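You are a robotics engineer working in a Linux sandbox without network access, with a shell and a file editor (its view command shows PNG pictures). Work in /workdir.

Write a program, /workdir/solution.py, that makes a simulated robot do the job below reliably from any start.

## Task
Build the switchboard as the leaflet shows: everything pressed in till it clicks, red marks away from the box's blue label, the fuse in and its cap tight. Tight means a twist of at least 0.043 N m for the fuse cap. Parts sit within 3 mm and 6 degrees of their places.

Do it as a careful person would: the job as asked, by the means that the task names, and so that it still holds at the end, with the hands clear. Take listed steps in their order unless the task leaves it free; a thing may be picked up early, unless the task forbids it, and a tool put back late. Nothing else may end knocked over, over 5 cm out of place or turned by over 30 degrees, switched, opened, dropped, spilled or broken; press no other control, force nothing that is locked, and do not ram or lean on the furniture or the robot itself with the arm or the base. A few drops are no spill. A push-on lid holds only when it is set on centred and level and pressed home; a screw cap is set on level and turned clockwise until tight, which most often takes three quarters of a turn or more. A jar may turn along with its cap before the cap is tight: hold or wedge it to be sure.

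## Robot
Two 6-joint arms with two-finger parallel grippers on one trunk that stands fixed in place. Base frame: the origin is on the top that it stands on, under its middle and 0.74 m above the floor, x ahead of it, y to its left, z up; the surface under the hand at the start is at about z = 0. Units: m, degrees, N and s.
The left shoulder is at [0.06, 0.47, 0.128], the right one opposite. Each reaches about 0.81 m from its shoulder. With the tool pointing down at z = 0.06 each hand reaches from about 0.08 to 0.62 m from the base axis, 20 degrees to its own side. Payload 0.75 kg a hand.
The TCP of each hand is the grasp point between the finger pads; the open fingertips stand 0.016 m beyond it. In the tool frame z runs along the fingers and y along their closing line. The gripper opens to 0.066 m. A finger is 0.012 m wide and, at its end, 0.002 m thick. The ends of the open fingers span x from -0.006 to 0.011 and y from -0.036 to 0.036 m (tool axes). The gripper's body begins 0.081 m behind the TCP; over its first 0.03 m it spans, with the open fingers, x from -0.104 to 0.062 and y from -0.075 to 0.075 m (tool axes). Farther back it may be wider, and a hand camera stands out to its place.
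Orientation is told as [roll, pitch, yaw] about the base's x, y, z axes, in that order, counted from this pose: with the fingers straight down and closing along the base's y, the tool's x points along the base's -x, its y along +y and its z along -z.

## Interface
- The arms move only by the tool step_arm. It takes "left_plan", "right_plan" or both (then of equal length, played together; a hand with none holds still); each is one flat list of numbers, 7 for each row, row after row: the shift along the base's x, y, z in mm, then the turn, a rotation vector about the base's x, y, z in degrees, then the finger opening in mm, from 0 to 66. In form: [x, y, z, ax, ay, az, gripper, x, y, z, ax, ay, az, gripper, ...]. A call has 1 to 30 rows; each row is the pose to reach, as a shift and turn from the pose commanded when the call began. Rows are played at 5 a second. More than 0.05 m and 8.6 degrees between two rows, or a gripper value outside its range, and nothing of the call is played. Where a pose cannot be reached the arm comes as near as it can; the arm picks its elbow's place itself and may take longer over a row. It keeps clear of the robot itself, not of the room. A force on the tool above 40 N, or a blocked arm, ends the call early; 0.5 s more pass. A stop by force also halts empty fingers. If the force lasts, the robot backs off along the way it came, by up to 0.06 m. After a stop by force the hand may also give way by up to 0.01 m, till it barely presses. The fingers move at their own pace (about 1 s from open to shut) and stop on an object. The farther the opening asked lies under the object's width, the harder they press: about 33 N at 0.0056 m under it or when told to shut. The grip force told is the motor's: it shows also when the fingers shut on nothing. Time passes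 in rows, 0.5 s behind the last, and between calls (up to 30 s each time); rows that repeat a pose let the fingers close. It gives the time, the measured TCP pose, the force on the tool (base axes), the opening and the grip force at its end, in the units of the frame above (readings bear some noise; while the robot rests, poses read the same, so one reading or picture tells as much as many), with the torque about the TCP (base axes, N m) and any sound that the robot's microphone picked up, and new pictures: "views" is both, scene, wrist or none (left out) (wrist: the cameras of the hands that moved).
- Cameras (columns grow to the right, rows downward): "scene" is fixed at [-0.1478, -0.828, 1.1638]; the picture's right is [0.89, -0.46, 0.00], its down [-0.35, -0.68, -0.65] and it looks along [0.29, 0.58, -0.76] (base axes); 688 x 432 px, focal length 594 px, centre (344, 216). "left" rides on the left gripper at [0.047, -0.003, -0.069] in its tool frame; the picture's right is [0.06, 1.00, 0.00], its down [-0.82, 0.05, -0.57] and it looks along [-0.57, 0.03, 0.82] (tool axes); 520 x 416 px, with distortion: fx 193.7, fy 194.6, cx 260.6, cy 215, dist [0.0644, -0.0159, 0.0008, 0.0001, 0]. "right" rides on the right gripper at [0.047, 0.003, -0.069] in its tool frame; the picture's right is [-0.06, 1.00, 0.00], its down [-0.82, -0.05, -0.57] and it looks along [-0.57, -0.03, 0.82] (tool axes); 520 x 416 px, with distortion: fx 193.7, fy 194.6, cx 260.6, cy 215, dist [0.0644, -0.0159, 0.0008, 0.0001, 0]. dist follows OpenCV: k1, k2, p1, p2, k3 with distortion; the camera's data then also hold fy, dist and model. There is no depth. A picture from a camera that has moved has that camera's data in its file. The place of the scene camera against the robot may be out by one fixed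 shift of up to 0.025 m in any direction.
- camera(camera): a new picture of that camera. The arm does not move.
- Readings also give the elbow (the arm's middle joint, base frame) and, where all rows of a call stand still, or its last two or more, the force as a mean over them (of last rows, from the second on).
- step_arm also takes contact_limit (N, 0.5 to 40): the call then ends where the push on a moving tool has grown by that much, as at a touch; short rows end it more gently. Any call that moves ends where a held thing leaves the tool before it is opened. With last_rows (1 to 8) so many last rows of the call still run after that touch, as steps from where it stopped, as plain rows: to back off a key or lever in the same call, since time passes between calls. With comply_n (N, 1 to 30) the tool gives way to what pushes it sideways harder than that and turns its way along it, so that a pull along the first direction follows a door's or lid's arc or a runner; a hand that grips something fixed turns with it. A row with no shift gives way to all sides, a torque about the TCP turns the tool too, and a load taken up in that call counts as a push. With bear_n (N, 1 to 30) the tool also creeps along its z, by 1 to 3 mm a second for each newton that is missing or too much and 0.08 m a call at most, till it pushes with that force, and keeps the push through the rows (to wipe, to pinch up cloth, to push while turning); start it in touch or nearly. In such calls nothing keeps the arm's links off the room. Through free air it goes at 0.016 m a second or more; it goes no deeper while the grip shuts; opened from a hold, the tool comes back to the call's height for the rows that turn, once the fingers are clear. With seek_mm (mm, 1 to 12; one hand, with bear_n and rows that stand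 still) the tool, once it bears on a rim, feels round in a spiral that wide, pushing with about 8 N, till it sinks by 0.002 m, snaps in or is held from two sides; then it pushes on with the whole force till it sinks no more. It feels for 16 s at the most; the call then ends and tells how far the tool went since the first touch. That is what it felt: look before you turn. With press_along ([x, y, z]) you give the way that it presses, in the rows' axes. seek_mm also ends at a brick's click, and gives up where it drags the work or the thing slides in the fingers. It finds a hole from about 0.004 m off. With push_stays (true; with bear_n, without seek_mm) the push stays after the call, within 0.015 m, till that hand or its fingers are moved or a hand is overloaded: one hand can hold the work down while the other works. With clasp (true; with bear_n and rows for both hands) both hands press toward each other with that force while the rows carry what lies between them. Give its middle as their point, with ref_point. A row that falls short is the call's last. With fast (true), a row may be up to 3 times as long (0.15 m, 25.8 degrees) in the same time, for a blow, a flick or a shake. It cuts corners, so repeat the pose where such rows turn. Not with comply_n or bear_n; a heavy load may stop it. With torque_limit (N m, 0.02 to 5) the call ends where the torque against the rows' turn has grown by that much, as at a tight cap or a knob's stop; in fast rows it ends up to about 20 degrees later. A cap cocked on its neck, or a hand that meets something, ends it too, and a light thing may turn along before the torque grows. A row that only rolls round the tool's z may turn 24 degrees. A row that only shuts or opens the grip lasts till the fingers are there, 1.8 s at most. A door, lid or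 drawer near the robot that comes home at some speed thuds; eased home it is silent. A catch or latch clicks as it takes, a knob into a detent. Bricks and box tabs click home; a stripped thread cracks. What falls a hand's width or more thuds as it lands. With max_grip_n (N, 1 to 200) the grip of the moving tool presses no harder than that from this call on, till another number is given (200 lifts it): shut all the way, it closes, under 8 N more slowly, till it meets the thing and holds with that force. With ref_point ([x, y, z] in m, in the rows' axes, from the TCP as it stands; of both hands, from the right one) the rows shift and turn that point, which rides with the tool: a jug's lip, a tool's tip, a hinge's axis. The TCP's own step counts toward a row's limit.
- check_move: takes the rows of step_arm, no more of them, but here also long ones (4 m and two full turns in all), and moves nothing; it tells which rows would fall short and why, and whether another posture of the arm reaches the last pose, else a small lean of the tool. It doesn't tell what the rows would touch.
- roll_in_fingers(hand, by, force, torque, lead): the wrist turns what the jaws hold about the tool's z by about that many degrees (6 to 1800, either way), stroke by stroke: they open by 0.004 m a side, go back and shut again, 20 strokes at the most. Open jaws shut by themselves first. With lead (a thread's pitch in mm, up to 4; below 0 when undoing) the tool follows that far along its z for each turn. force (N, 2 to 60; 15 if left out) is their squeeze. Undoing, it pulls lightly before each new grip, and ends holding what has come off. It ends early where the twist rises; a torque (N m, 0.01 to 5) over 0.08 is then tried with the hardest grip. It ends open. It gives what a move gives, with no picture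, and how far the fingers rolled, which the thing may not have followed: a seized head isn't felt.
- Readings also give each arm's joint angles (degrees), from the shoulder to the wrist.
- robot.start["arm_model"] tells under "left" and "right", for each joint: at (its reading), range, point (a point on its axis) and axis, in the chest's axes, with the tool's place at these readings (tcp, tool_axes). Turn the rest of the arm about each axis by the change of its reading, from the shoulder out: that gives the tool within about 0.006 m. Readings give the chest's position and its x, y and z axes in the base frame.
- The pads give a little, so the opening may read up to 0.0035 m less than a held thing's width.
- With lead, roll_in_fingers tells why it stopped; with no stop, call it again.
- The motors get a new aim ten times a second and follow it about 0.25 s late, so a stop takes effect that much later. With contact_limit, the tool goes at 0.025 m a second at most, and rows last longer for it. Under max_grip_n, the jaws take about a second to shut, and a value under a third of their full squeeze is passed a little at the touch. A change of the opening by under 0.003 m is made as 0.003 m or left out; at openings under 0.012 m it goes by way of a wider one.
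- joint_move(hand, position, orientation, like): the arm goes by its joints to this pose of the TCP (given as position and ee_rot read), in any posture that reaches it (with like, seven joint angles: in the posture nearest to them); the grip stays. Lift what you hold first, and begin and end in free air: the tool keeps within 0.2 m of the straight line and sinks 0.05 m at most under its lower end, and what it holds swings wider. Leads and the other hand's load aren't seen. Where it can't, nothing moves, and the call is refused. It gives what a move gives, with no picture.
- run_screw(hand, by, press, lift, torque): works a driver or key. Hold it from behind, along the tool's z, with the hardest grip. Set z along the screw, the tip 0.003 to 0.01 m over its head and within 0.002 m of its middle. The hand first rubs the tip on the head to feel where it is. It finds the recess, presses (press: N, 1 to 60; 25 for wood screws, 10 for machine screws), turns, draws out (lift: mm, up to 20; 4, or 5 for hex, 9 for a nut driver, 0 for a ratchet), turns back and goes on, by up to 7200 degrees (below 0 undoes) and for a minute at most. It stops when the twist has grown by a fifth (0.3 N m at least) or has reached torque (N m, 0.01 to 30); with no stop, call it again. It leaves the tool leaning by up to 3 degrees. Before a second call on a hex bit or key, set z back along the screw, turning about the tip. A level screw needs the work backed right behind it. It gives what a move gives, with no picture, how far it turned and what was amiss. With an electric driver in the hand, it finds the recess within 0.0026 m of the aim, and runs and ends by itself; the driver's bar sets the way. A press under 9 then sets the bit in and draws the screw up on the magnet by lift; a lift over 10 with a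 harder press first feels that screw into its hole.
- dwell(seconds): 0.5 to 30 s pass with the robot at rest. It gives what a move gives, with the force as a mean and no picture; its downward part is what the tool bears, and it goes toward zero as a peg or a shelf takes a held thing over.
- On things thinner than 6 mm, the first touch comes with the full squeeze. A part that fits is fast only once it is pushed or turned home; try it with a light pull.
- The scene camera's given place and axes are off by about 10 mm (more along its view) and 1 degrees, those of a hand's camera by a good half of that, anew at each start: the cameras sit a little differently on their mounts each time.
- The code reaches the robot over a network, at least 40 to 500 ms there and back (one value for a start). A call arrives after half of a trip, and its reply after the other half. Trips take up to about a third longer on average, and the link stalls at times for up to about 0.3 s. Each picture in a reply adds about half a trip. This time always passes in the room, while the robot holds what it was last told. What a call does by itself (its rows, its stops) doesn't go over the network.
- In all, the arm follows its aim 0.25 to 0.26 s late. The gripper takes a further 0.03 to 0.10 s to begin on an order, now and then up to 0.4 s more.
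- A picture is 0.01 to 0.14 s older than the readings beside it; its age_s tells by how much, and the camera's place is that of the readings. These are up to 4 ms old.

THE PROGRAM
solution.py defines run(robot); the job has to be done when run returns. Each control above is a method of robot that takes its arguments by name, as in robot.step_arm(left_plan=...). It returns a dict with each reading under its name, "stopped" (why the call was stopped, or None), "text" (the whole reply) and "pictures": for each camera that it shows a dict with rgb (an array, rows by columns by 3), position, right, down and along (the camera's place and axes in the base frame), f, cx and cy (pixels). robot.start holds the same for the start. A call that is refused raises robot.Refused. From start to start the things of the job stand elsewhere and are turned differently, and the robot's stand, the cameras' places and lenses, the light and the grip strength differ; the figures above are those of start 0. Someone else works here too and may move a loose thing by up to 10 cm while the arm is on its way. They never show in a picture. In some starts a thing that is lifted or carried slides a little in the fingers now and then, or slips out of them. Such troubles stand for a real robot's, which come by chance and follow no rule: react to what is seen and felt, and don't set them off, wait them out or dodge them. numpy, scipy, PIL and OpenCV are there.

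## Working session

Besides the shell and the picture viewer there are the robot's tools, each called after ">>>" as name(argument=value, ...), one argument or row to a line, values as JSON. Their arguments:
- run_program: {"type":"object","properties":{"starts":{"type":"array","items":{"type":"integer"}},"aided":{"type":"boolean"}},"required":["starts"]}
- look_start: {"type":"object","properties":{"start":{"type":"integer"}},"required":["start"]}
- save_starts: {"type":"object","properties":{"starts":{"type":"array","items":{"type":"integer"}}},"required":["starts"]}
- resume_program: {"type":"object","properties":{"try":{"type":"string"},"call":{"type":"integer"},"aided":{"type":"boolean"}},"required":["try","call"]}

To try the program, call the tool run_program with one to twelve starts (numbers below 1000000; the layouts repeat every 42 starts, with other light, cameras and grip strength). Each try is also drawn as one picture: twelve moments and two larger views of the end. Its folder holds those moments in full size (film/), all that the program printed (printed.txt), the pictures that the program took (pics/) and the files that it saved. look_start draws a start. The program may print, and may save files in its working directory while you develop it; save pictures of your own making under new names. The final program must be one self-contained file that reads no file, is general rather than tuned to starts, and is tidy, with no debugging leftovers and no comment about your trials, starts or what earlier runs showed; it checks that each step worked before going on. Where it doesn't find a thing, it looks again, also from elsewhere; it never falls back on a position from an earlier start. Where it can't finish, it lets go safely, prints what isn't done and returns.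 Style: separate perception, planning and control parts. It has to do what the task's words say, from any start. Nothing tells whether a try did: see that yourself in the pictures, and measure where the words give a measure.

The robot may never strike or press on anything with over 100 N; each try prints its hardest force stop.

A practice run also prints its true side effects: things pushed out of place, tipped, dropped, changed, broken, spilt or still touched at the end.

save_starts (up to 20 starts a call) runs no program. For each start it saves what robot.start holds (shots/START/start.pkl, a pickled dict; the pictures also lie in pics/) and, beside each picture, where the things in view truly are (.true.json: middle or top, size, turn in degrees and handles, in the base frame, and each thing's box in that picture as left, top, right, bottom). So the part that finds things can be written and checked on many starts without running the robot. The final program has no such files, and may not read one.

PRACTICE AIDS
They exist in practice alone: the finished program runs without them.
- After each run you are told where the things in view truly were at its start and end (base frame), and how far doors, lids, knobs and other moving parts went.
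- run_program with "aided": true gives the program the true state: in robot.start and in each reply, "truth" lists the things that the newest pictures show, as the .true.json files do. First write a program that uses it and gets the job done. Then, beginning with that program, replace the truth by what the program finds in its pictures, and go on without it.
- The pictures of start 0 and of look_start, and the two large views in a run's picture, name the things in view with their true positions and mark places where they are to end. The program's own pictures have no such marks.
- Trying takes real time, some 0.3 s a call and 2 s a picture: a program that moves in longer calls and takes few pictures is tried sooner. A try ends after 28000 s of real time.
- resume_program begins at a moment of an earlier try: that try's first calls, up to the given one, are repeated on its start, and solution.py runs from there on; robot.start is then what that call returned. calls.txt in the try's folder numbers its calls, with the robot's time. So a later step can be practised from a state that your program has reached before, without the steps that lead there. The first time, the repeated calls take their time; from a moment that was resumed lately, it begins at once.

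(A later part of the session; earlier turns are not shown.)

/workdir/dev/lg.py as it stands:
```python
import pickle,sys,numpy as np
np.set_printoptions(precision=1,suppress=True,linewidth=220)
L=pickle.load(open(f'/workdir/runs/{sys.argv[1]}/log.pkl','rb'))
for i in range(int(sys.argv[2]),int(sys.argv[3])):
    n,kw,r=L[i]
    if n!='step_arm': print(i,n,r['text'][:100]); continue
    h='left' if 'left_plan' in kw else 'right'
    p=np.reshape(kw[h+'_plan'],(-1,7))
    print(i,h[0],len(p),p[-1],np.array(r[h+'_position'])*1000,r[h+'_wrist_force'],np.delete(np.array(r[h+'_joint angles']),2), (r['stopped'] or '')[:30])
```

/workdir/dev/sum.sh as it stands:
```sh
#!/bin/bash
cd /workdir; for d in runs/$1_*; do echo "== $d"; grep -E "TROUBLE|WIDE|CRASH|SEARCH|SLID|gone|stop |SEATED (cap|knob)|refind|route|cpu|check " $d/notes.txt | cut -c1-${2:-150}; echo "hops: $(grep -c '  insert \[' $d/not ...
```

>>> run_program(
  starts=[312,313,314,315,316,317,318,319,320,322,323,326],
)

```text
start 312: the program ran to its end; ended at 1786 s after 1041 calls; force stops 0; side effects: none; picture: runs/043_start312/film.png
truly, at the start (base frame, m): switchboard box middle [0.393, -0.003, 0.02], turned -92.0 degrees; cartridge fuse middle [0.291, -0.283, 0.021], turned -106.0 degrees; switch module middle [0.524, 0.09, 0.011], turned 4.0 degrees; switch module middle [0.195, 0.39, 0.011], turned 159.0 degrees; socket module middle [0.447, -0.38, 0.016], turned -106.0 degrees; fuse holder module middle [0.213, -0.101, 0.011], turned 164.0 degrees; pilot light module middle [0.323, 0.178, 0.01], turned 5.0 degrees; switch module middle [0.229, 0.047, 0.011], turned -98.0 degrees; bell push module middle [0.287, 0.298, 0.01], turned 41.0 degrees; fan regulator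 module middle [0.277, -0.198, 0.021], turned -42.0 degrees; regulator knob middle [0.19, 0.109, 0.008], turned -3.0 degrees; fuse cap middle [0.537, -0.035, 0.009], turned -128.0 degrees; cover frame middle [0.487, 0.265, 0.004], turned -88.0 degrees; cover frame middle [0.442, -0.223, 0.004], turned -95.0 degrees; fuse block middle [0.291, -0.283, 0.008], turned -106.0 degrees; switchboard leaflet middle [0.669, 0.005, 0.133], turned -90.0 degrees
truly, at the end (base frame, m): switchboard box middle [0.394, -0.002, 0.02], turned -92.0 degrees; switch module middle [0.432, -0.014, 0.036], turned -92.0 degrees; socket module middle [0.431, -0.048, 0.034], turned -92.0 degrees; switch module middle [0.355, 0.011, 0.035], turned -92.0 degrees; socket module middle [0.433, 0.019, 0.034], turned -92.0 degrees; fuse holder module middle [0.356, 0.056, 0.036], turned 88.0 degrees; pilot light module middle [0.356, 0.033, 0.034], turned -92.0 degrees; switch module middle [0.434, 0.053, 0.035], turned -92.0 degrees; bell push module middle [0.354, -0.012, 0.035], turned -92.0 degrees; fan regulator module middle [0.353, -0.045, 0.039], turned -92.0 degrees; regulator knob middle [0.353, -0.045, 0.058], turned -91.0 degrees; fuse cap middle [0.356, 0.056, 0.058], turned -76.0 degrees; cover frame middle [0.355, 0.0, 0.044], turned -92.0 degrees; cover frame middle [0.433, -0.003, 0.044], turned 88.0 degrees; wide lamp collar middle [0.26, 0.52, 0.006], turned -90.0 degrees; long lamp stem middle [0.26, 0.6, 0.04], turned -90.0 degrees

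start 313: the program ran to its end; ended at 1869 s after 1121 calls; force stops 0; side effects: none; picture: runs/043_start313/film.png
truly, at the start (base frame, m): switchboard box middle [0.354, 0.085, 0.02], turned -7.0 degrees; cartridge fuse middle [0.237, -0.248, 0.021], turned -118.0 degrees; switch module middle [0.14, 0.098, 0.011], turned 7.0 degrees; socket module middle [0.079, -0.257, 0.016], turned -77.0 degrees; switch module middle [0.327, 0.413, 0.011], turned 172.0 degrees; socket module middle [0.154, -0.183, 0.016], turned -6.0 degrees; fuse holder module middle [0.469, 0.221, 0.011], turned 131.0 degrees; pilot light module middle [0.302, 0.276, 0.01], turned 179.0 degrees; switch module middle [0.061, 0.229, 0.011], turned 33.0 degrees; bell push module middle [0.226, 0.343, 0.01], turned 80.0 degrees; fan regulator module middle [0.193, -0.094, 0.021], turned -51.0 degrees; regulator knob middle [0.154, -0.265, 0.008], turned 61.0 degrees; fuse cap middle [0.521, -0.247, 0.009], turned -153.0 degrees; cover frame middle [0.482, 0.384, 0.004], turned 105.0 degrees; cover frame middle [0.307, -0.109, 0.004], turned -125.0 degrees; fuse block middle [0.237, -0.248, 0.008], turned -118.0 degrees
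truly, at the end (base frame, m): switchboard box middle [0.355, 0.083, 0.02], turned -6.0 degrees; switch module middle [0.37, 0.121, 0.035], turned -6.0 degrees; socket module middle [0.404, 0.117, 0.034], turned -6.0 degrees; switch module middle [0.303, 0.128, 0.036], turned -6.0 degrees; socket module middle [0.337, 0.124, 0.034], turned -6.0 degrees; fuse holder module middle [0.295, 0.051, 0.036], turned -6.0 degrees; pilot light module middle [0.317, 0.048, 0.035], turned -6.0 degrees; switch module middle [0.34, 0.046, 0.036], turned -6.0 degrees; bell push module middle [0.362, 0.044, 0.035], turned -6.0 degrees; fan regulator module middle [0.396, 0.039, 0.039], turned -6.0 degrees; regulator knob middle [0.396, 0.039, 0.058], turned -7.0 degrees; fuse cap middle [0.295, 0.05, 0.058], turned -180.0 degrees; cover frame middle [0.351, 0.044, 0.044], turned -6.0 degrees; cover frame middle [0.359, 0.122, 0.044], turned 174.0 degrees; lamp oil bowl middle [0.33, 0.565, 0.012], turned -90.0 degrees; wide lamp collar middle [0.21, 0.57, 0.006], turned -90.0 degrees

start 314: the program ran to its end; ended at 1882 s after 1003 calls; force stops 0; side effects: none; picture: runs/043_start314/film.png
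truly, at the start (base frame, m): switchboard box middle [0.411, -0.243, 0.02], turned -88.0 degrees; cartridge fuse middle [0.359, -0.48, 0.021], turned -125.0 degrees; switch module middle [0.305, -0.011, 0.011], turned 75.0 degrees; socket module middle [0.225, -0.413, 0.016], turned -139.0 degrees; switch module middle [0.201, -0.242, 0.011], turned -21.0 degrees; socket module middle [0.163, -0.603, 0.016], turned 0.0 degrees; fuse holder module middle [0.175, 0.007, 0.011], turned -155.0 degrees; pilot light module middle [0.463, -0.03, 0.01], turned 5.0 degrees; switch module middle [0.243, -0.094, 0.011], turned -173.0 degrees; bell push module middle [0.204, -0.16, 0.01], turned -173.0 degrees; fan regulator module middle [0.374, -0.601, 0.021], turned 100.0 degrees; regulator knob middle [0.259, -0.352, 0.008], turned -92.0 degrees; fuse cap middle [0.424, -0.365, 0.009], turned 178.0 degrees; cover frame middle [0.263, 0.191, 0.004], turned 156.0 degrees; cover frame middle [0.478, -0.472, 0.004], turned -120.0 degrees; lamp finial middle [0.4, 0.425, 0.024], turned -90.0 degrees
truly, at the end (base frame, m): switchboard box middle [0.411, -0.244, 0.02], turned -88.0 degrees; switch module middle [0.448, -0.187, 0.036], turned -88.0 degrees; socket module middle [0.449, -0.22, 0.034], turned -88.0 degrees; switch module middle [0.371, -0.234, 0.035], turned -88.0 degrees; socket module middle [0.451, -0.288, 0.034], turned -88.0 degrees; fuse holder module middle [0.37, -0.189, 0.036], turned -89.0 degrees; pilot light module middle [0.37, -0.211, 0.035], turned 92.0 degrees; switch module middle [0.45, -0.254, 0.036], turned -88.0 degrees; bell push module middle [0.372, -0.256, 0.035], turned -89.0 degrees; fan regulator module middle [0.373, -0.29,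 0.039], turned -88.0 degrees; regulator knob middle [0.373, -0.29, 0.058], turned -89.0 degrees; fuse cap middle [0.37, -0.189, 0.058], turned -67.0 degrees; cover frame middle [0.372, -0.245, 0.044], turned -88.0 degrees; cover frame middle [0.45, -0.243, 0.044], turned 92.0 degrees; long lamp stem middle [0.26, 0.4, 0.04], turned -90.0 degrees; lamp foot middle [0.33, 0.525, 0.03], turned -90.0 degrees

start 315: the program ran to its end; ended at 2254 s after 1085 calls; force stops 0; side effects: none; picture: runs/043_start315/film.png
truly, at the start (base frame, m): switchboard box middle [0.387, 0.0, 0.02], turned -91.0 degrees; cartridge fuse middle [0.363, -0.23, 0.021], turned -122.0 degrees; switch module middle [0.512, -0.057, 0.011], turned -43.0 degrees; socket module middle [0.139, -0.147, 0.016], turned 80.0 degrees; switch module middle [0.468, 0.18, 0.011], turned 90.0 degrees; socket module middle [0.495, -0.136, 0.016], turned -176.0 degrees; fuse holder module middle [0.16, 0.044, 0.011], turned -19.0 degrees; pilot light module middle [0.128, 0.276, 0.01], turned 65.0 degrees; switch module middle [0.29, 0.37, 0.011], turned 29.0 degrees; bell push module middle [0.386, 0.19, 0.01], turned 11.0 degrees; fan regulator module middle [0.271, -0.369, 0.021], turned 103.0 degrees; regulator knob middle [0.242, -0.189, 0.008], turned -71.0 degrees; fuse cap middle [0.388, -0.134, 0.009], turned -8.0 degrees; cover frame middle [0.457, 0.33, 0.004], turned -60.0 degrees; cover frame middle [0.489, -0.308, 0.004], turned 3.0 degrees; fuse block middle [0.363, -0.23, 0.008], turned -122.0 degrees
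truly, at the end (base frame, m): switchboard box middle [0.387, 0.0, 0.02], turned -91.0 degrees; switch module middle [0.348, 0.012, 0.036], turned -91.0 degrees; socket module middle [0.426, -0.045, 0.034], turned -91.0 degrees; switch module middle [0.426, -0.012, 0.036], turned -91.0 degrees; socket module middle [0.427, 0.022, 0.034], turned -91.0 degrees; fuse holder module middle [0.349, 0.057, 0.036], turned 89.0 degrees; pilot light module middle [0.348, 0.034, 0.034], turned 89.0 degrees; switch module middle [0.427, 0.056, 0.036], turned -91.0 degrees; bell push module middle [0.348, -0.011, 0.035], turned -91.0 degrees; fan regulator module middle [0.348, -0.044, 0.039], turned -91.0 degrees; regulator knob middle [0.348, -0.044, 0.058], turned -91.0 degrees; fuse cap middle [0.349, 0.057, 0.058], turned 23.0 degrees; cover frame middle [0.426, 0.0, 0.044], turned -91.0 degrees; cover frame middle [0.348, 0.001, 0.044], turned 89.0 degrees; wide lamp collar middle [0.26, 0.52, 0.006], turned -90.0 degrees; long lamp stem middle [0.26, 0.6, 0.04], turned -90.0 degrees

start 316: the program ran to its end; ended at 1871 s after 1046 calls; force stops 0; side effects: none; picture: runs/043_start316/film.png
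truly, at the start (base frame, m): switchboard box middle [0.345, 0.057, 0.02], turned -87.0 degrees; cartridge fuse middle [0.47, -0.243, 0.021], turned -111.0 degrees; switch module middle [0.478, 0.114, 0.011], turned 173.0 degrees; socket module middle [0.212, -0.334, 0.016], turned 30.0 degrees; switch module middle [0.394, 0.266, 0.011], turned -178.0 degrees; socket module middle [0.291, -0.251, 0.016], turned 146.0 degrees; fuse holder module middle [0.214, 0.132, 0.011], turned 23.0 degrees; pilot light module middle [0.108, 0.12, 0.01], turned -40.0 degrees; switch module middle [0.315, 0.236, 0.011], turned -131.0 degrees; bell push module middle [0.324, 0.46, 0.01], turned -49.0 degrees; fan regulator module middle [0.218, -0.161, 0.021], turned 129.0 degrees; regulator knob middle [0.464, 0.042, 0.008], turned -57.0 degrees; fuse cap middle [0.12, -0.27, 0.009], turned 169.0 degrees; cover frame middle [0.551, 0.336, 0.004], turned 180.0 degrees; cover frame middle [0.383, -0.138, 0.004], turned 154.0 degrees; fuse block middle [0.47, -0.243, 0.008], turned -111.0 degrees
truly, at the end (base frame, m): switchboard box middle [0.344, 0.058, 0.02], turned -88.0 degrees; switch module middle [0.305, 0.067, 0.035], turned -88.0 degrees; socket module middle [0.385, 0.014, 0.034], turned -88.0 degrees; switch module middle [0.384, 0.048, 0.036], turned -88.0 degrees; socket module middle [0.383, 0.081, 0.034], turned -88.0 degrees; fuse holder module middle [0.303, 0.112, 0.036], turned -88.0 degrees; pilot light module middle [0.304, 0.09, 0.035], turned 92.0 degrees; switch module middle [0.381, 0.115, 0.036], turned -88.0 degrees; bell push module middle [0.306, 0.045, 0.035], turned -87.0 degrees; fan regulator module middle [0.307, 0.011, 0.039], turned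 -88.0 degrees; regulator knob middle [0.307, 0.011, 0.058], turned -87.0 degrees; fuse cap middle [0.303, 0.112, 0.058], turned -122.0 degrees; cover frame middle [0.305, 0.056, 0.044], turned -88.0 degrees; cover frame middle [0.383, 0.059, 0.044], turned 92.0 degrees; wide lamp collar middle [0.26, 0.57, 0.006], turned -90.0 degrees; lamp oil bowl middle [0.38, 0.565, 0.012], turned -90.0 degrees

start 317: the program ran to its end; ended at 2391 s after 1606 calls; force stops 0; side effects: none; picture: runs/043_start317/film.png
truly, at the start (base frame, m): switchboard box middle [0.448, -0.008, 0.02], turned 179.0 degrees; cartridge fuse middle [0.406, -0.292, 0.021], turned -57.0 degrees; switch module middle [0.168, -0.052, 0.011], turned 40.0 degrees; socket module middle [0.245, -0.372, 0.016], turned -112.0 degrees; switch module middle [0.256, 0.163, 0.011], turned -32.0 degrees; socket module middle [0.303, -0.023, 0.016], turned 130.0 degrees; fuse holder module middle [0.258, 0.054, 0.011], turned 90.0 degrees; pilot light module middle [0.349, 0.372, 0.01], turned -103.0 degrees; switch module middle [0.262, 0.271, 0.011], turned -177.0 degrees; bell push module middle [0.465, 0.135, 0.01], turned -50.0 degrees; fan regulator module middle [0.329, -0.498, 0.021], turned -68.0 degrees; regulator knob middle [0.228, -0.197, 0.008], turned 58.0 degrees; fuse cap middle [0.431, -0.166, 0.009], turned -124.0 degrees; cover frame middle [0.357, 0.257, 0.004], turned 82.0 degrees; cover frame middle [0.549, -0.358, 0.004], turned 46.0 degrees; fuse block middle [0.406, -0.292, 0.008], turned -57.0 degrees
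truly, at the end (base frame, m): switchboard box middle [0.438, 0.005, 0.02], turned 170.0 degrees; switch module middle [0.42, -0.032, 0.035], turned 170.0 degrees; socket module middle [0.387, -0.026, 0.034], turned 170.0 degrees; switch module middle [0.487, -0.043, 0.035], turned 170.0 degrees; socket module middle [0.454, -0.037, 0.034], turned 171.0 degrees; fuse holder module middle [0.5, 0.035, 0.036], turned 170.0 degrees; pilot light module middle [0.478, 0.038, 0.034], turned 170.0 degrees; switch module middle [0.456, 0.042, 0.036], turned 171.0 degrees; bell push module middle [0.434, 0.046, 0.035], turned 170.0 degrees; fan regulator module middle [0.4, 0.051, 0.039], turned 170.0 degrees; regulator knob middle [0.4, 0.051, 0.058], turned 170.0 degrees; fuse cap middle [0.5, 0.035, 0.058], turned -69.0 degrees; cover frame middle [0.445, 0.044, 0.044], turned 170.0 degrees; cover frame middle [0.432, -0.033, 0.044], turned -10.0 degrees; long lamp stem middle [0.26, 0.55, 0.04], turned -90.0 degrees; wide lamp collar middle [0.26, 0.47, 0.006], turned -90.0 degrees

start 318: the program ran to its end; ended at 1888 s after 1007 calls; force stops 0; side effects: none; picture: runs/043_start318/film.png
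truly, at the start (base frame, m): switchboard box middle [0.345, -0.051, 0.02], turned -2.0 degrees; cartridge fuse middle [0.277, -0.341, 0.021], turned -88.0 degrees; switch module middle [0.406, 0.086, 0.011], turned 139.0 degrees; socket module middle [0.53, -0.262, 0.016], turned 7.0 degrees; switch module middle [0.285, 0.189, 0.011], turned -19.0 degrees; socket module middle [0.2, -0.243, 0.016], turned -79.0 degrees; fuse holder module middle [0.296, 0.103, 0.011], turned 45.0 degrees; pilot light module middle [0.237, 0.352, 0.01], turned 50.0 degrees; switch module middle [0.122, 0.128, 0.011], turned -117.0 degrees; bell push module middle [0.193, -0.034, 0.01], turned 62.0 degrees; fan regulator module middle [0.398, -0.461, 0.021], turned -5.0 degrees; regulator knob middle [0.313, -0.218, 0.008], turned 170.0 degrees; fuse cap middle [0.148, 0.028, 0.009], turned 70.0 degrees; cover frame middle [0.397, 0.334, 0.004], turned -129.0 degrees; cover frame middle [0.408, -0.245, 0.004], turned 77.0 degrees; fuse block middle [0.277, -0.341, 0.008], turned -88.0 degrees
truly, at the end (base frame, m): switchboard box middle [0.345, -0.054, 0.02], turned -3.0 degrees; cartridge fuse middle [0.287, -0.091, 0.045], turned -97.0 degrees; switch module middle [0.332, -0.092, 0.035], turned -3.0 degrees; socket module middle [0.324, -0.014, 0.034], turned -2.0 degrees; switch module middle [0.29, -0.012, 0.035], turned -3.0 degrees; socket module middle [0.391, -0.017, 0.034], turned -3.0 degrees; fuse holder module middle [0.287, -0.09, 0.036], turned 177.0 degrees; pilot light module middle [0.309, -0.091, 0.035], turned 177.0 degrees; switch module middle [0.358, -0.015, 0.036], turned -3.0 degrees; bell push module middle [0.354, -0.093, 0.035], turned -3.0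 degrees; fan regulator module middle [0.388, -0.095, 0.039], turned -3.0 degrees; regulator knob middle [0.388, -0.095, 0.058], turned -3.0 degrees; fuse cap middle [0.287, -0.09, 0.058], turned -157.0 degrees; cover frame middle [0.343, -0.093, 0.044], turned -2.0 degrees; cover frame middle [0.347, -0.015, 0.044], turned -3.0 degrees; lamp oil bowl middle [0.33, 0.515, 0.012], turned -90.0 degrees

start 319: the program ran to its end; ended at 2239 s after 1234 calls; force stops 0; side effects: none; picture: runs/043_start319/film.png
truly, at the start (base frame, m): switchboard box middle [0.393, 0.108, 0.02], turned -178.0 degrees; cartridge fuse middle [0.43, -0.265, 0.021], turned -54.0 degrees; switch module middle [0.567, 0.271, 0.011], turned -25.0 degrees; socket module middle [0.317, -0.425, 0.016], turned 121.0 degrees; switch module middle [0.282, 0.322, 0.011], turned -54.0 degrees; socket module middle [0.239, -0.191, 0.016], turned -98.0 degrees; fuse holder module middle [0.125, 0.27, 0.011], turned 76.0 degrees; pilot light module middle [0.155, -0.023, 0.01], turned 19.0 degrees; switch module middle [0.255, 0.42, 0.011], turned 52.0 degrees; bell push module middle [0.211, 0.13, 0.01], turned -13.0 degrees; fan regulator module middle [0.197, -0.36, 0.021], turned 46.0 degrees; regulator knob middle [0.305, -0.06, 0.008], turned -133.0 degrees; fuse cap middle [0.336, -0.13, 0.009], turned 9.0 degrees; cover frame middle [0.438, 0.311, 0.004], turned -48.0 degrees; cover frame middle [0.476, -0.101, 0.004], turned 105.0 degrees; fuse block middle [0.43, -0.265, 0.008], turned -54.0 degrees
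truly, at the end (base frame, m): switchboard box middle [0.394, 0.113, 0.02], turned 180.0 degrees; switch module middle [0.45, 0.074, 0.035], turned 180.0 degrees; socket module middle [0.348, 0.074, 0.034], turned 179.0 degrees; switch module middle [0.405, 0.152, 0.036], turned 180.0 degrees; socket module middle [0.416, 0.074, 0.034], turned 179.0 degrees; fuse holder module middle [0.45, 0.152, 0.036], turned -1.0 degrees; pilot light module middle [0.428, 0.152, 0.034], turned 180.0 degrees; switch module middle [0.382, 0.074, 0.036], turned 180.0 degrees; bell push module middle [0.383, 0.152, 0.035], turned 180.0 degrees; fan regulator module middle [0.349, 0.152, 0.039], turned 180.0 degrees; regulator knob middle [0.349, 0.152, 0.058], turned -179.0 degrees; fuse cap middle [0.45, 0.152, 0.058], turned 172.0 degrees; cover frame middle [0.394, 0.152, 0.044], turned 180.0 degrees; cover frame middle [0.393, 0.074, 0.044], turned 180.0 degrees; wide lamp collar middle [0.26, 0.52, 0.006], turned -90.0 degrees; long lamp stem middle [0.26, 0.6, 0.04], turned -90.0 degrees

start 320: the program ran to its end; ended at 1932 s after 1013 calls; force stops 0; side effects: none; picture: runs/043_start320/film.png
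truly, at the start (base frame, m): switchboard box middle [0.348, -0.002, 0.02], turned -91.0 degrees; cartridge fuse middle [0.367, -0.254, 0.021], turned -70.0 degrees; switch module middle [0.293, 0.309, 0.011], turned 29.0 degrees; socket module middle [0.317, -0.435, 0.016], turned -44.0 degrees; switch module middle [0.16, 0.017, 0.011], turned -22.0 degrees; socket module middle [0.107, -0.287, 0.016], turned 37.0 degrees; fuse holder module middle [0.36, -0.169, 0.011], turned 1.0 degrees; pilot light module middle [0.53, 0.276, 0.01], turned 129.0 degrees; switch module middle [0.428, 0.339, 0.011], turned -66.0 degrees; bell push module middle [0.161, 0.303, 0.01], turned 85.0 degrees; fan regulator module middle [0.218, -0.089, 0.021], turned -28.0 degrees; regulator knob middle [0.28, -0.261, 0.008], turned 82.0 degrees; fuse cap middle [0.234, -0.165, 0.009], turned 34.0 degrees; cover frame middle [0.505, -0.015, 0.004], turned -90.0 degrees; cover frame middle [0.484, -0.219, 0.004], turned 54.0 degrees; fuse block middle [0.367, -0.254, 0.008], turned -70.0 degrees
truly, at the end (base frame, m): switchboard box middle [0.351, 0.0, 0.02], turned -92.0 degrees; switch module middle [0.391, 0.055, 0.035], turned -92.0 degrees; socket module middle [0.39, 0.021, 0.034], turned -92.0 degrees; switch module middle [0.389, -0.013, 0.036], turned -92.0 degrees; socket module middle [0.388, -0.047, 0.034], turned -92.0 degrees; fuse holder module middle [0.313, 0.057, 0.036], turned -92.0 degrees; pilot light module middle [0.312, 0.035, 0.034], turned 88.0 degrees; switch module middle [0.312, 0.012, 0.035], turned -92.0 degrees; bell push module middle [0.311, -0.01, 0.035], turned -92.0 degrees; fan regulator module middle [0.31, -0.044, 0.039], turned -92.0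 degrees; regulator knob middle [0.31, -0.044, 0.058], turned -92.0 degrees; fuse cap middle [0.313, 0.057, 0.058], turned 115.0 degrees; cover frame middle [0.312, 0.001, 0.044], turned -92.0 degrees; cover frame middle [0.39, -0.002, 0.044], turned 88.0 degrees; wide lamp collar middle [0.26, 0.52, 0.006], turned -90.0 degrees; long lamp stem middle [0.26, 0.6, 0.04], turned -90.0 degrees

start 322: the program ran to its end; ended at 2398 s after 1121 calls; force stops 0; side effects: none; picture: runs/043_start322/film.png
truly, at the start (base frame, m): switchboard box middle [0.397, -0.009, 0.02], turned -91.0 degrees; cartridge fuse middle [0.262, -0.261, 0.021], turned -125.0 degrees; switch module middle [0.129, 0.222, 0.011], turned -139.0 degrees; socket module middle [0.349, -0.173, 0.016], turned -171.0 degrees; switch module middle [0.465, 0.162, 0.011], turned -112.0 degrees; socket module middle [0.456, -0.372, 0.016], turned 174.0 degrees; fuse holder module middle [0.346, 0.177, 0.011], turned 36.0 degrees; pilot light module middle [0.269, -0.019, 0.01], turned -109.0 degrees; switch module middle [0.179, 0.038, 0.011], turned 17.0 degrees; bell push module middle [0.227, 0.149, 0.01], turned 113.0 degrees; fan regulator module middle [0.144, -0.136, 0.021], turned 78.0 degrees; regulator knob middle [0.397, -0.438, 0.008], turned 161.0 degrees; fuse cap middle [0.488, -0.171, 0.009], turned -74.0 degrees; cover frame middle [0.389, 0.33, 0.004], turned 171.0 degrees; cover frame middle [0.599, -0.253, 0.004], turned -13.0 degrees; fuse block middle [0.262, -0.261, 0.008], turned -125.0 degrees
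truly, at the end (base frame, m): switchboard box middle [0.398, -0.01, 0.02], turned -91.0 degrees; switch module middle [0.436, -0.022, 0.035], turned -91.0 degrees; socket module middle [0.437, 0.012, 0.034], turned -91.0 degrees; switch module middle [0.359, 0.002, 0.037], turned -91.0 degrees; socket module middle [0.436, -0.056, 0.034], turned -91.0 degrees; fuse holder module middle [0.359, 0.047, 0.036], turned -91.0 degrees; pilot light module middle [0.359, 0.024, 0.035], turned 89.0 degrees; switch module middle [0.438, 0.046, 0.036], turned -91.0 degrees; bell push module middle [0.358, -0.021, 0.035], turned -91.0 degrees; fan regulator module middle [0.358, -0.054, 0.039], turned -91.0 degrees; regulator knob middle [0.358, -0.054, 0.058], turned -92.0 degrees; fuse cap middle [0.359, 0.047, 0.058], turned -41.0 degrees; cover frame middle [0.359, -0.009, 0.044], turned -91.0 degrees; cover frame middle [0.437, -0.011, 0.044], turned 89.0 degrees; wide lamp collar middle [0.26, 0.52, 0.006], turned -90.0 degrees; long lamp stem middle [0.26, 0.6, 0.04], turned -90.0 degrees

start 323: the program ran to its end; ended at 1726 s after 1049 calls; force stops 0; side effects: none; picture: runs/043_start323/film.png
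truly, at the start (base frame, m): switchboard box middle [0.337, -0.069, 0.02], turned -7.0 degrees; cartridge fuse middle [0.236, -0.275, 0.021], turned -119.0 degrees; switch module middle [0.082, 0.087, 0.011], turned 70.0 degrees; socket module middle [0.059, -0.28, 0.016], turned 34.0 degrees; switch module middle [0.317, 0.21, 0.011], turned -163.0 degrees; socket module middle [0.457, -0.409, 0.016], turned 159.0 degrees; fuse holder module middle [0.149, -0.142, 0.011], turned 174.0 degrees; pilot light module middle [0.168, 0.231, 0.01], turned -154.0 degrees; switch module middle [0.194, 0.062, 0.011], turned -78.0 degrees; bell push module middle [0.281, 0.124, 0.01], turned -91.0 degrees; fan regulator module middle [0.221, -0.377, 0.021], turned 123.0 degrees; regulator knob middle [0.205, -0.447, 0.008], turned 100.0 degrees; fuse cap middle [0.483, -0.339, 0.009], turned -25.0 degrees; cover frame middle [0.437, 0.185, 0.004], turned 81.0 degrees; cover frame middle [0.358, -0.285, 0.004], turned -38.0 degrees; lamp oil bowl middle [0.33, 0.465, 0.012], turned -90.0 degrees
truly, at the end (base frame, m): switchboard box middle [0.338, -0.073, 0.02], turned -12.0 degrees; switch module middle [0.319, -0.109, 0.036], turned -12.0 degrees; socket module middle [0.324, -0.031, 0.034], turned -11.0 degrees; switch module middle [0.357, -0.038, 0.036], turned -12.0 degrees; socket module middle [0.39, -0.044, 0.034], turned -12.0 degrees; fuse holder module middle [0.275, -0.101, 0.036], turned -12.0 degrees; pilot light module middle [0.297, -0.105, 0.035], turned 168.0 degrees; switch module middle [0.291, -0.023, 0.035], turned -12.0 degrees; bell push module middle [0.341, -0.114, 0.035], turned -12.0 degrees; fan regulator module middle [0.375, -0.121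, 0.039], turned -12.0 degrees; regulator knob middle [0.375, -0.121, 0.058], turned -10.0 degrees; fuse cap middle [0.275, -0.101, 0.058], turned -68.0 degrees; cover frame middle [0.331, -0.111, 0.044], turned -12.0 degrees; cover frame middle [0.346, -0.035, 0.044], turned 168.0 degrees; lamp oil bowl middle [0.33, 0.465, 0.012], turned -90.0 degrees; fuse block middle [0.236, -0.275, 0.008], turned -119.0 degrees

start 326: the program ran to its end; ended at 2017 s after 1140 calls; force stops 0; side effects: none; picture: runs/043_start326/film.png
truly, at the start (base frame, m): switchboard box middle [0.35, -0.237, 0.02], turned -82.0 degrees; cartridge fuse middle [0.474, -0.446, 0.021], turned -110.0 degrees; switch module middle [0.522, -0.241, 0.011], turned -157.0 degrees; socket module middle [0.164, -0.202, 0.016], turned 107.0 degrees; switch module middle [0.296, 0.064, 0.011], turned -103.0 degrees; socket module middle [0.519, -0.372, 0.016], turned -170.0 degrees; fuse holder module middle [0.518, -0.131, 0.011], turned 164.0 degrees; pilot light module middle [0.186, -0.12, 0.01], turned 169.0 degrees; switch module middle [0.196, -0.007, 0.011], turned -59.0 degrees; bell push module middle [0.36, -0.063, 0.01], turned 144.0 degrees; fan regulator module middle [0.268, -0.454, 0.021], turned 11.0 degrees; regulator knob middle [0.157, -0.33, 0.008], turned -169.0 degrees; fuse cap middle [0.272, -0.383, 0.009], turned 148.0 degrees; cover frame middle [0.424, 0.074, 0.004], turned 28.0 degrees; cover frame middle [0.146, -0.609, 0.004], turned 39.0 degrees; lamp finial middle [0.4, 0.425, 0.024], turned -90.0 degrees
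truly, at the end (base frame, m): switchboard box middle [0.347, -0.241, 0.02], turned -88.0 degrees; switch module middle [0.307, -0.232, 0.036], turned -87.0 degrees; socket module middle [0.388, -0.285, 0.034], turned -88.0 degrees; switch module middle [0.383, -0.183, 0.036], turned -87.0 degrees; socket module middle [0.385, -0.217, 0.034], turned -88.0 degrees; fuse holder module middle [0.305, -0.187, 0.036], turned -88.0 degrees; pilot light module middle [0.306, -0.209, 0.034], turned -87.0 degrees; switch module middle [0.386, -0.251, 0.036], turned -87.0 degrees; bell push module middle [0.308, -0.254, 0.035], turned -87.0 degrees; fan regulator module middle [0.31, -0.288, 0.039], turned -88.0 degrees; regulator knob middle [0.31, -0.288, 0.058], turned -86.0 degrees; fuse cap middle [0.305, -0.187, 0.058], turned 87.0 degrees; cover frame middle [0.308, -0.243, 0.044], turned -88.0 degrees; cover frame middle [0.386, -0.24, 0.044], turned 92.0 degrees; lamp finial middle [0.4, 0.425, 0.024], turned -90.0 degrees; lamp oil bowl middle [0.38, 0.315, 0.012], turned -90.0 degrees
```

```bash
cd /workdir; dev/sum.sh 043 150 | grep -v "route\|check \|WIDE\|SLID\|cpu\|gone"
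```

```text
== runs/043_start312
[781 p173]   SEATED knob knob True [-0.13 -0.1  -1.09  0.15 -0.26  0.08]
[1038 p204]   SEATED cap 728 [ 0.04  0.05 -1.06 -0.06 -0.01 -0.  ]
hops: 14 fails: 5
== runs/043_start313
[159 p49] TROUBLE the socket is not where or what it seemed
[160 p49]   SEARCH socket [  77.11 -249.86    0.  ] [[329.0, 417.0, 19.0], [520.0, 260.0, 22.0], [32.0, -244.0, 17.0], [103.0, -246.0, 12.0], [511.0, 
[866 p187]   SEATED knob knob True [ 0.09 -0.01 -2.8   0.03  0.1  -0.12]
[1119 p217]   SEATED cap 728 [-0.07  0.01 -0.37 -0.01 -0.04 -0.  ]
hops: 14 fails: 13
== runs/043_start314
[813 p173]   SEATED knob knob True [-0.07  0.1  -0.59 -0.02 -0.18 -0.14]
[1000 p195]   SEATED cap 728 [-0.09  0.01 -0.83 -0.01 -0.13  0.  ]
hops: 14 fails: 19
== runs/043_start315
[700 p151]   SEARCH frame None [[569.0, -105.0, 18.0], [562.0, -12.0, 21.0], [134.0, -136.0, 22.0], [-35.0, 103.0, 22.0], [523.0, -266.0, 11.0], [486.
[763 p166] stop right heard: thud | stopped in row 12 (right hand): the held thing left the tool; the commanded pose is now the measured one
[763 p166] TROUBLE the frame slipped out of the fingers
[763 p166]   SEARCH frame [ 467.65 -171.99    0.  ] [[569.0, -105.0, 18.0], [563.0, -12.0, 21.0], [513.0, -266.0, 11.0], [485.0, -39.0, 12.0], [430.0,
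[825 p179]   SEATED knob knob True [-0.09  0.05 -0.09 -0.03 -0.28 -0.03]
[1082 p211]   SEATED cap 728 [ 0.08  0.05 -0.61 -0.03  0.05 -0.  ]
hops: 14 fails: 8
== runs/043_start316
[744 p164] TROUBLE the knob is not clearly seen
[777 p170]   SEATED knob knob True [-0.03  0.04 -0.04  0.04  0.29  0.09]
[1044 p202]   SEATED cap 728 [-0.13  0.09 -0.66  0.03 -0.12 -0.  ]
hops: 14 fails: 5
== runs/043_start317
[743 p160] TROUBLE the frame is not where or what it seemed
[805 p172]   SEATED knob knob True [ 0.03  0.12 -2.42 -0.11  0.09  0.01]
[1604 p295]   SEATED cap 744 [-0.16  0.05 -0.3  -0.13 -0.17 -0.  ]
hops: 14 fails: 5
== runs/043_start318
[789 p169]   SEATED knob knob True [ 0.09 -0.03 -0.85  0.08  0.24 -0.06]
[1004 p193]   SEATED cap 728 [ 0.05 -0.16 -0.97  0.11  0.02  0.  ]
hops: 14 fails: 5
== runs/043_start319
[865 p181]   SEATED knob knob True [-0.14 -0.11 -0.84  0.18 -0.42  0.25]
[886 p187] TROUBLE the right hand does not get to where it should
[895 p187] TROUBLE no way was found to move the fuse
[895 p187]   SEARCH fuse [109.56 -97.19   0.  ] [[559.0, 140.0, 12.0], [569.0, -79.0, 17.0], [316.0, -414.0, 20.0], [246.0, -193.0, 18.0], [504.0, 456
[1232 p231]   SEATED cap 728 [-0.02 -0.17 -1.47  0.11 -0.04  0.  ]
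hops: 14 fails: 13
== runs/043_start320
[775 p169]   SEATED knob knob True [-0.02  0.02 -0.55 -0.05  0.17 -0.01]
[1011 p196]   SEATED cap 728 [-0.11  0.02 -0.74  0.06 -0.12  0.  ]
hops: 14 fails: 3
== runs/043_start322
[116 p38] TROUBLE the switch is not where or what it seemed
[117 p38]   SEARCH switch [134.38 111.84   0.  ] [[-46.0, 131.0, 12.0], [533.0, 187.0, 12.0], [-50.0, -213.0, 22.0], [-48.0, -140.0, 22.0], [578.0, -8
[881 p185]   SEATED knob knob True [ 0.01 -0.01 -0.76 -0.01  0.15 -0.22]
[1119 p213]   SEATED cap 728 [-0.09  0.04 -1.03  0.03 -0.07 -0.  ]
hops: 15 fails: 1
== runs/043_start323
[157 p48] TROUBLE the socket is not where or what it seemed
[734 p159] stop left stopped in row 8 (left hand): the held thing left the tool; the commanded pose is now the measured one
[734 p159] TROUBLE the frame slipped out of the fingers
[734 p159]   SEARCH frame [362.62  64.89   0.  ] [[339.0, -279.0, 12.0], [545.0, -178.0, 22.0], [500.0, -102.0, 14.0], [344.0, 437.0, 10.0], [502.0, -
[828 p176]   SEATED knob knob True [-0.17 -0.08 -1.08  0.14 -0.28  0.25]
[1046 p201]   SEATED cap 728 [-0.13  0.11 -0.71 -0.06 -0.07 -0.  ]
hops: 14 fails: 7
== runs/043_start326
[449 p102] TROUBLE the pilot light is not where or what it seemed
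[481 p108] TROUBLE the pilot light is not where or what it seemed
[566 p122] TROUBLE the switch is not where or what it seemed
[708 p148] TROUBLE the bell push is not clearly seen
[913 p183]   SEATED knob knob True [-0.08 -0.03 -0.52  0.07 -0.1   0.34]
[1137 p208]   SEATED cap 728 [-0.04  0.   -0.25 -0.03 -0.15  0.  ]
hops: 14 fails: 36
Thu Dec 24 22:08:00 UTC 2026
```

```bash
cd /workdir; n(){ awk -v a=$2 -v b=$3 -F'[][ ]' '$2>=a && $2<b' runs/$1/notes.txt | grep -v "route\|check\|SEARCH\|  mark " | cut -c1-${4:-170}; }; echo 317; n 043_start317 805 1700 | grep -v "bear\|align" | awk 'NR<60 || NR%6==0' | head -90
```

```text
317
[805 p172]   SEATED knob knob True [ 0.03  0.12 -2.42 -0.11  0.09  0.01]
[805 p172] CHECKPOINT 2 call 805
[805 p172]   plan fuse 12.08 [('r', 0, 29, 0.4), ('r', 1, 29, 5.6)] 2 2
[808 p173]   take fuse 16 True [ 0.1   0.15 -0.   -0.67  0.3   0.  ]
[810 p174]   take fuse 0 True [ 0.08  0.12  0.04 -0.53  0.27  0.  ]
[812 p174]   grip [0.   0.72 1.04] opening 4.80 6
[814 p175]   held [0.   0.   1.04 0.   0.   0.  ]
[814 p175]   plan fuse 5.63 [('r', 1, 29, 5.6)] 1 1
[830 p177]   insert [0. 0. 0.] [ 0.12 -0.07 -1.32  0.19  0.01 -0.01]
[830 p177]   inserted [ 0.12 -0.07 -1.32  0.19  0.01 -0.01]
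[833 p178]   SEATED fuse [-0.04  0.02  0.08 -0.02 -0.07 -0.  ]
[833 p178] CHECKPOINT 1 call 833
[833 p178]   plan fuse cap 12.22 [('r', 0, 29, 0.5), ('r', 1, 29, 5.7)] 2 2
[835 p179]   take fuse cap 16 True [ 0.01  0.06 -0.    0.   -0.05 -0.  ]
[837 p180]   take fuse cap 0 True [-0.03  0.05 -0.02  0.02 -0.07 -0.  ]
[839 p180]   grip [-0.46 -0.89  0.7 ] opening 17.90 18.30
[841 p181]   held [ 0.08  0.03  0.66  0.02 -0.17  0.01]
[841 p181]   plan fuse cap 5.76 [('r', 1, 30, 5.8)] 1 1
[843 p182]   stroke right 32 [ 0.09  0.5  -0.86]
[846 p182]    WIDE right True 4 [ 3.58  1.81 -7.67 -0.34  0.52 -0.  ] [ 0.14  0.54  0.42 -0.08 -0.35 -0.09]
[858 p184]    borne 0.88 [-0.2 -0.2  6.9]
[859 p184]   insert [0. 0. 0.] [ 0.52 -0.55  0.92  0.02 -0.22 -0.33]
[859 p184]   inserted [ 0.52 -0.55  0.92  0.02 -0.22 -0.33]
[866 p185]    twist 8 -0.02 0.01 0.13 box 0.09
[873 p186]    twist 16 -0.03 0.01 0.13 box -0.00
[880 p187]    twist 24 -0.01 0.01 0.13 box 0.01
[883 p187]   stroke left 96 [ 0.38  0.05 -0.92]
[887 p187]    WIDE left True 4 [-0.94 -2.91 -8.13  0.47  0.11 -0.16] [-0.19 -1.3   4.12 -0.34 -2.44  0.42]
[889 p188]    WIDE left False 4 [ 2.24 -0.37  7.24 -0.3   0.49  0.31] [ 0.07 -1.02  0.64 -0.25 -0.13  0.32]
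[902 p190]    twist 32 -0.01 0.01 0.09 box -0.37
[909 p191]    twist 40 -0.01 0.01 0.09 box -0.10
[916 p192]    twist 48 -0.01 0.01 0.09 box -0.06
[923 p193]    twist 56 -0.02 0.01 0.09 box -0.12
[930 p194]    twist 64 -0.03 0.01 0.09 box 0.17
[937 p195]    twist 72 -0.03 0.01 0.09 box 0.09
[944 p196]    twist 80 -0.03 0.01 0.09 box -0.08
[951 p197]    twist 88 -0.02 0.01 0.09 box 0.01
[958 p198]    twist 96 -0.00 0.01 0.09 box 0.00
[965 p199]    twist 104 -0.01 0.01 0.09 box 0.30
[972 p200]    twist 112 0.01 0.01 0.09 box 0.15
[975 p200]   stroke left 96 [ 0.38  0.05 -0.92]
[990 p203]    twist 120 0.02 0.01 0.10 box -0.21
[997 p204]    twist 128 -0.02 0.01 0.10 box -0.13
[1004 p205]    twist 136 -0.01 0.01 0.10 box -0.00
[1011 p206]    twist 144 -0.00 0.01 0.10 box 0.08
[1018 p207]    twist 152 -0.02 0.01 0.10 box -0.13
[1025 p208]    twist 160 -0.02 0.01 0.10 box 0.12
[1032 p209]    twist 168 -0.03 0.01 0.10 box 0.02
[1039 p210]    twist 176 -0.03 0.01 0.10 box -0.09
[1046 p211]    twist 184 0.00 0.01 0.10 box 0.00
[1053 p212]    twist 192 0.01 0.01 0.10 box 0.10
[1060 p213]    twist 200 -0.00 0.01 0.10 box 0.11
[1063 p213]   stroke left 96 [ 0.38  0.05 -0.92]
[1076 p216]    twist 208 -0.01 0.01 0.10 box -0.23
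[1083 p217]    twist 216 -0.02 0.01 0.10 box -0.08
[1090 p218]    twist 224 -0.03 0.01 0.10 box -0.03
[1097 p219]    twist 232 -0.01 0.01 0.10 box -0.00
[1104 p220]    twist 240 -0.04 0.01 0.10 box 0.03
[1111 p221]    twist 248 -0.02 0.01 0.10 box 0.06
[1118 p222]    twist 256 0.00 0.01 0.10 box 0.06
[1162 p229]    twist 296 0.01 0.01 0.10 box -0.08
[1204 p235]    twist 344 -0.01 0.01 0.10 box 0.04
[1248 p242]    twist 384 0.00 0.01 0.10 box -0.24
[1290 p248]    twist 432 -0.02 0.01 0.10 box 0.00
[1334 p255]    twist 472 -0.01 0.01 0.10 box 0.08
[1376 p261]    twist 520 -0.01 0.01 0.10 box 0.08
[1422 p268]    twist 560 0.00 0.00 0.10 box -0.27
[1465 p274]    twist 616 -0.02 0.00 0.10 box 0.11
[1513 p281]    twist 656 -0.01 0.00 0.10 box -0.13
[1555 p287]    twist 704 0.01 -0.00 0.10 box -0.22
[1600 p294]    twist 744 0.20 0.00 0.10 box 6.71
```

```bash
cd /workdir; n(){ awk -v a=$2 -v b=$3 -F'[][ ]' '$2>=a && $2<b' runs/$1/notes.txt | grep -v "route\|check\|SEARCH\|  mark " | cut -c1-${4:-170}; }; echo 319; n 043_start319 865 900;  echo 322; grep -n "SEATED" runs/043_start322/notes.txt | cut -c1-120
```

```text
319
[865 p181]   SEATED knob knob True [-0.14 -0.11 -0.84  0.18 -0.42  0.25]
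[865 p181] CHECKPOINT 2 call 865
[865 p181]   plan fuse 22.58 [('r', 0, 44, 1.0), ('r', 1, 45, 15.6)] 2 2
[869 p182]   take fuse 16 True [-0.35 -0.01  0.26 -0.84  1.21 -0.15]
[871 p183]   take fuse 0 True [-0.23  0.08  0.36 -1.35  0.74 -0.18]
[874 p183]   grip [ 0.15  0.24 -1.3 ] opening 4.80 6
[876 p184]   held [ 0.15  0.   -1.3   0.    0.    0.  ]
[876 p184]   plan fuse 15.91 [('r', 1, 45, 15.9)] 1 1
[879 p185]    WIDE right False 4 [ 5.34  1.93  4.1  -0.11  0.26 -0.03] [-0.19  0.11 -1.35 -0.04  0.99 -0.03]
[880 p186]    measure box False score 1.00 len 442 in 0.11 shown 0.07 d [-0.1   0.29 -0.19  0.11 -0.02  0.04]
[880 p186]   align [ 1.89  2.04 -6.49  0.15 -0.06  0.24] [ 0.2   0.02  0.07 -0.1  -0.12  0.12] False
[882 p187]   align [-1.24  0.39 -1.05  0.13 -0.07 -0.11] [-0.11  0.09  0.14 -0.02 -0.01 -0.05] False
[886 p187]    WIDE right False 4 [-6.03  0.52 -5.19 -0.02 -0.41  0.  ] [-0.    0.15  1.04  0.05 -0.78 -0.08]
[886 p187] TROUBLE the right hand does not get to where it should
[895 p187] TROUBLE no way was found to move the fuse
322
83:[199 p57]   SEATED 0 switch True [ 0.08 -0.07 -0.18  0.4   0.12  0.12]
104:[247 p65]   SEATED 1 socket True [ 0.    0.03  0.24  0.04 -0.02  0.05]
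135:[327 p79]   SEATED 2 switch True [ 0.07 -0.03 -0.03  0.04  0.13 -0.09]
158:[370 p87]   SEATED 3 socket True [ 0.01  0.01  0.12  0.06 -0.05 -0.09]
187:[429 p101]   SEATED 4 fuse holder True [-0.01  0.07 -0.34  0.18 -0.01 -0.02]
225:[523 p120]   SEATED 5 pilot light True [-0.1   0.06  0.99  0.01 -0.17 -0.02]
264:[627 p139]   SEATED 6 switch True [-0.04 -0.22  0.28  0.51 -0.07  0.02]
304:[725 p158]   SEATED 7 bell push True [ 0.01 -0.07  0.16  0.18 -0.05  0.01]
324:[769 p166]   SEATED 8 regulator True [-0.01  0.01 -0.34  0.   -0.08  0.02]
351:[819 p173]   SEATED frame 0 frame True [-0.01  0.03  0.5   0.14  0.01  0.12]
370:[851 p179]   SEATED frame 1 frame True [ 0.05  0.06  0.66 -0.06 -0.07 -0.11]
390:[881 p185]   SEATED knob knob True [ 0.01 -0.01 -0.76 -0.01  0.15 -0.22]
406:[922 p193]   SEATED fuse [ 0.12  0.08 -0.06 -0.13  0.18 -0.  ]
429:[1119 p213]   SEATED cap 728 [-0.09  0.04 -1.03  0.03 -0.07 -0.  ]
```

```bash
cd /workdir; python dev/lg.py 043_start319 876 888 | cut -c1-220; n(){ awk -v a=$2 -v b=$3 -F'[][ ]' '$2>=a && $2<b' runs/$1/notes.txt | grep -v "route\|check\|SEARCH\|  mark " | cut -c1-${4:-170}; }; n 043_start319 895 990 | grep -v "bear" | head -50
```

```text
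876 r 1 [0. 0. 0. 0. 0. 0. 0.] [ 423.4 -261.9   82.9] [0.2, -0.1, 0.1] [ 48.9  12.3 115.8 -57.5  54.5 114.1] 
877 r 28 [ 19.1 409.6  44.2   0.9  -1.3  84.9   0. ] [442.4 148.7 115.6] [-2.8, -3.8, -0.3] [57.7 58.3 27.6  2.7 49.   1.4] 
878 r 1 [0. 0. 0. 0. 0. 0. 0.] [442.4 148.8 116. ] [-3.3, -4.7, -1.0] [57.7 58.3 27.5  2.7 49.   1.4] 
879 r 5 [  0.7   0.1 -14.2  -0.    0.    0.    0. ] [441.5 148.   92.5] [3.7, 6.6, -0.2] [57.7 57.8 32.9  3.3 44.6  0.8] 
880 r 1 [0. 0. 0. 0. 0. 0. 0.] [441.5 148.1  92.4] [3.1, 6.8, 0.3] [57.7 57.8 32.9  3.3 44.5  0.8] 
881 r 4 [ 0.7 -0.1  1.5  0.  -0.  -0.1  0. ] [444.5 146.4  97.7] [1.8, 1.4, 0.1] [57.4 57.7 32.   3.2 45.3  1. ] 
882 r 1 [0. 0. 0. 0. 0. 0. 0.] [444.5 146.3  97.8] [1.5, 2.9, -0.5] [57.4 57.7 32.1  3.2 45.4  1. ] 
883 r 4 [-0.1  0.4 -0.7 -0.  -0.   0.1  0. ] [444.5 147.   98.3] [4.6, 5.5, 0.4] [57.4 57.8 31.8  3.3 45.4  0.5] 
884 r 4 [-0.1  0.1 -0.1 -0.  -0.   0.   0. ] [443.8 148.8  92. ] [4.2, 6.0, 0.0] [57.6 59.2 30.1  3.2 46.2  0.9] 
885 r 4 [ 0.1 -0.4  1.5  0.1 -0.1 -0.   0. ] [443.3 147.5  97.6] [2.9, 4.7, -0.1] [57.5 57.9 31.8  3.3 45.4  0.5] 
886 r 4 [ 0.1  0.1  0.1  0.   0.1 -0.1  0. ] [444.1 148.3 105.8] [-0.4, 0.0, -0.1] [57.5 58.  30.2  3.2 46.6  0.9] 
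887 check_move every row is in reach
[895 p187] TROUBLE no way was found to move the fuse
[902 p188]   adopt? fuse True [124. -88.   2.] score 0.90 in 0.87 around 0.94 shown 1.00 0
[903 p188]   plan fuse 27.10 [('l', 0, 45, 5.1), ('l', 1, 44, 12.0)] 20 2
[907 p189]   take fuse 16 True [ 0.04 -0.38  0.05  1.97 -0.14  0.  ]
[909 p190]   take fuse 0 True [-0.04 -0.18  0.04  1.99 -0.16 -0.  ]
[911 p190]   grip [0.6  0.98 0.29] opening 4.90 6
[913 p191]   held [0.6  0.   0.29 0.   0.   0.  ]
[913 p191]   plan fuse 11.96 [('l', 1, 44, 12.0)] 1 1
[919 p193]   align [-1.01 -0.17  0.63 -0.16 -0.13 -0.17] [-0.   -0.01  0.14  0.01 -0.   -0.09] False
[930 p193]   insert [0. 0. 0.] [ 0.41  0.31 -1.18 -0.35  0.06 -0.13]
[930 p193]   inserted [ 0.41  0.31 -1.18 -0.35  0.06 -0.13]
[933 p194]    measure fuse False score 0.38 len 31 in 0.88 shown 0.70 d [ 0.03 -0.11 -0.19  0.35  0.15 -0.01]
[937 p196]   SEATED fuse [ 0.03 -0.09  0.08  0.13  0.04 -0.  ]
[937 p196] CHECKPOINT 1 call 937
[937 p196]   plan fuse cap 9.85 [('l', 0, 22, 0.9), ('l', 1, 22, 3.0)] 2 2
[939 p197]   take fuse cap 16 True [ 0.04 -0.03 -0.    0.04  0.06  0.  ]
[941 p198]   take fuse cap 0 True [ 0.06 -0.03 -0.01  0.03  0.08 -0.  ]
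[947 p198]   grip [-1.09 -0.3   0.87] opening 17.90 18.30
[949 p199]   held [-0.61 -0.18  0.72 -0.12 -0.23 -0.05]
[949 p199]   plan fuse cap 3.04 [('l', 1, 22, 3.0)] 1 1
[953 p200]   stroke left 160 [ 0.19 -0.34 -0.92]
[957 p201]    WIDE left False 4 [-0.78  0.64  6.21  0.22  0.61  0.19] [ 0.08 -0.2  -0.93 -0.    0.49  0.19]
[958 p202]   align [ 1.04 -0.89 -6.09 -0.1  -0.64 -0.15] [-0.16  0.15 -0.05  0.04  0.04  0.02] True
[960 p202]    WIDE left False 4 [ 0.93 -0.34 -6.14 -0.27 -0.48  0.02] [-0.07  0.    1.29  0.11 -0.74  0.07]
[966 p202]    borne 1.20 [ 6.  -6.3  8.3]
[967 p202]   insert [0. 0. 0.] [ 0.56 -0.61  1.02 -0.15 -0.16 -0.43]
[967 p202]   inserted [ 0.56 -0.61  1.02 -0.15 -0.16 -0.43]
[974 p203]    twist 8 -0.02 0.01 0.10 box 0.13
[981 p204]    twist 16 0.01 0.01 0.10 box -0.06
[988 p205]    twist 24 -0.01 0.01 0.10 box 0.01
```

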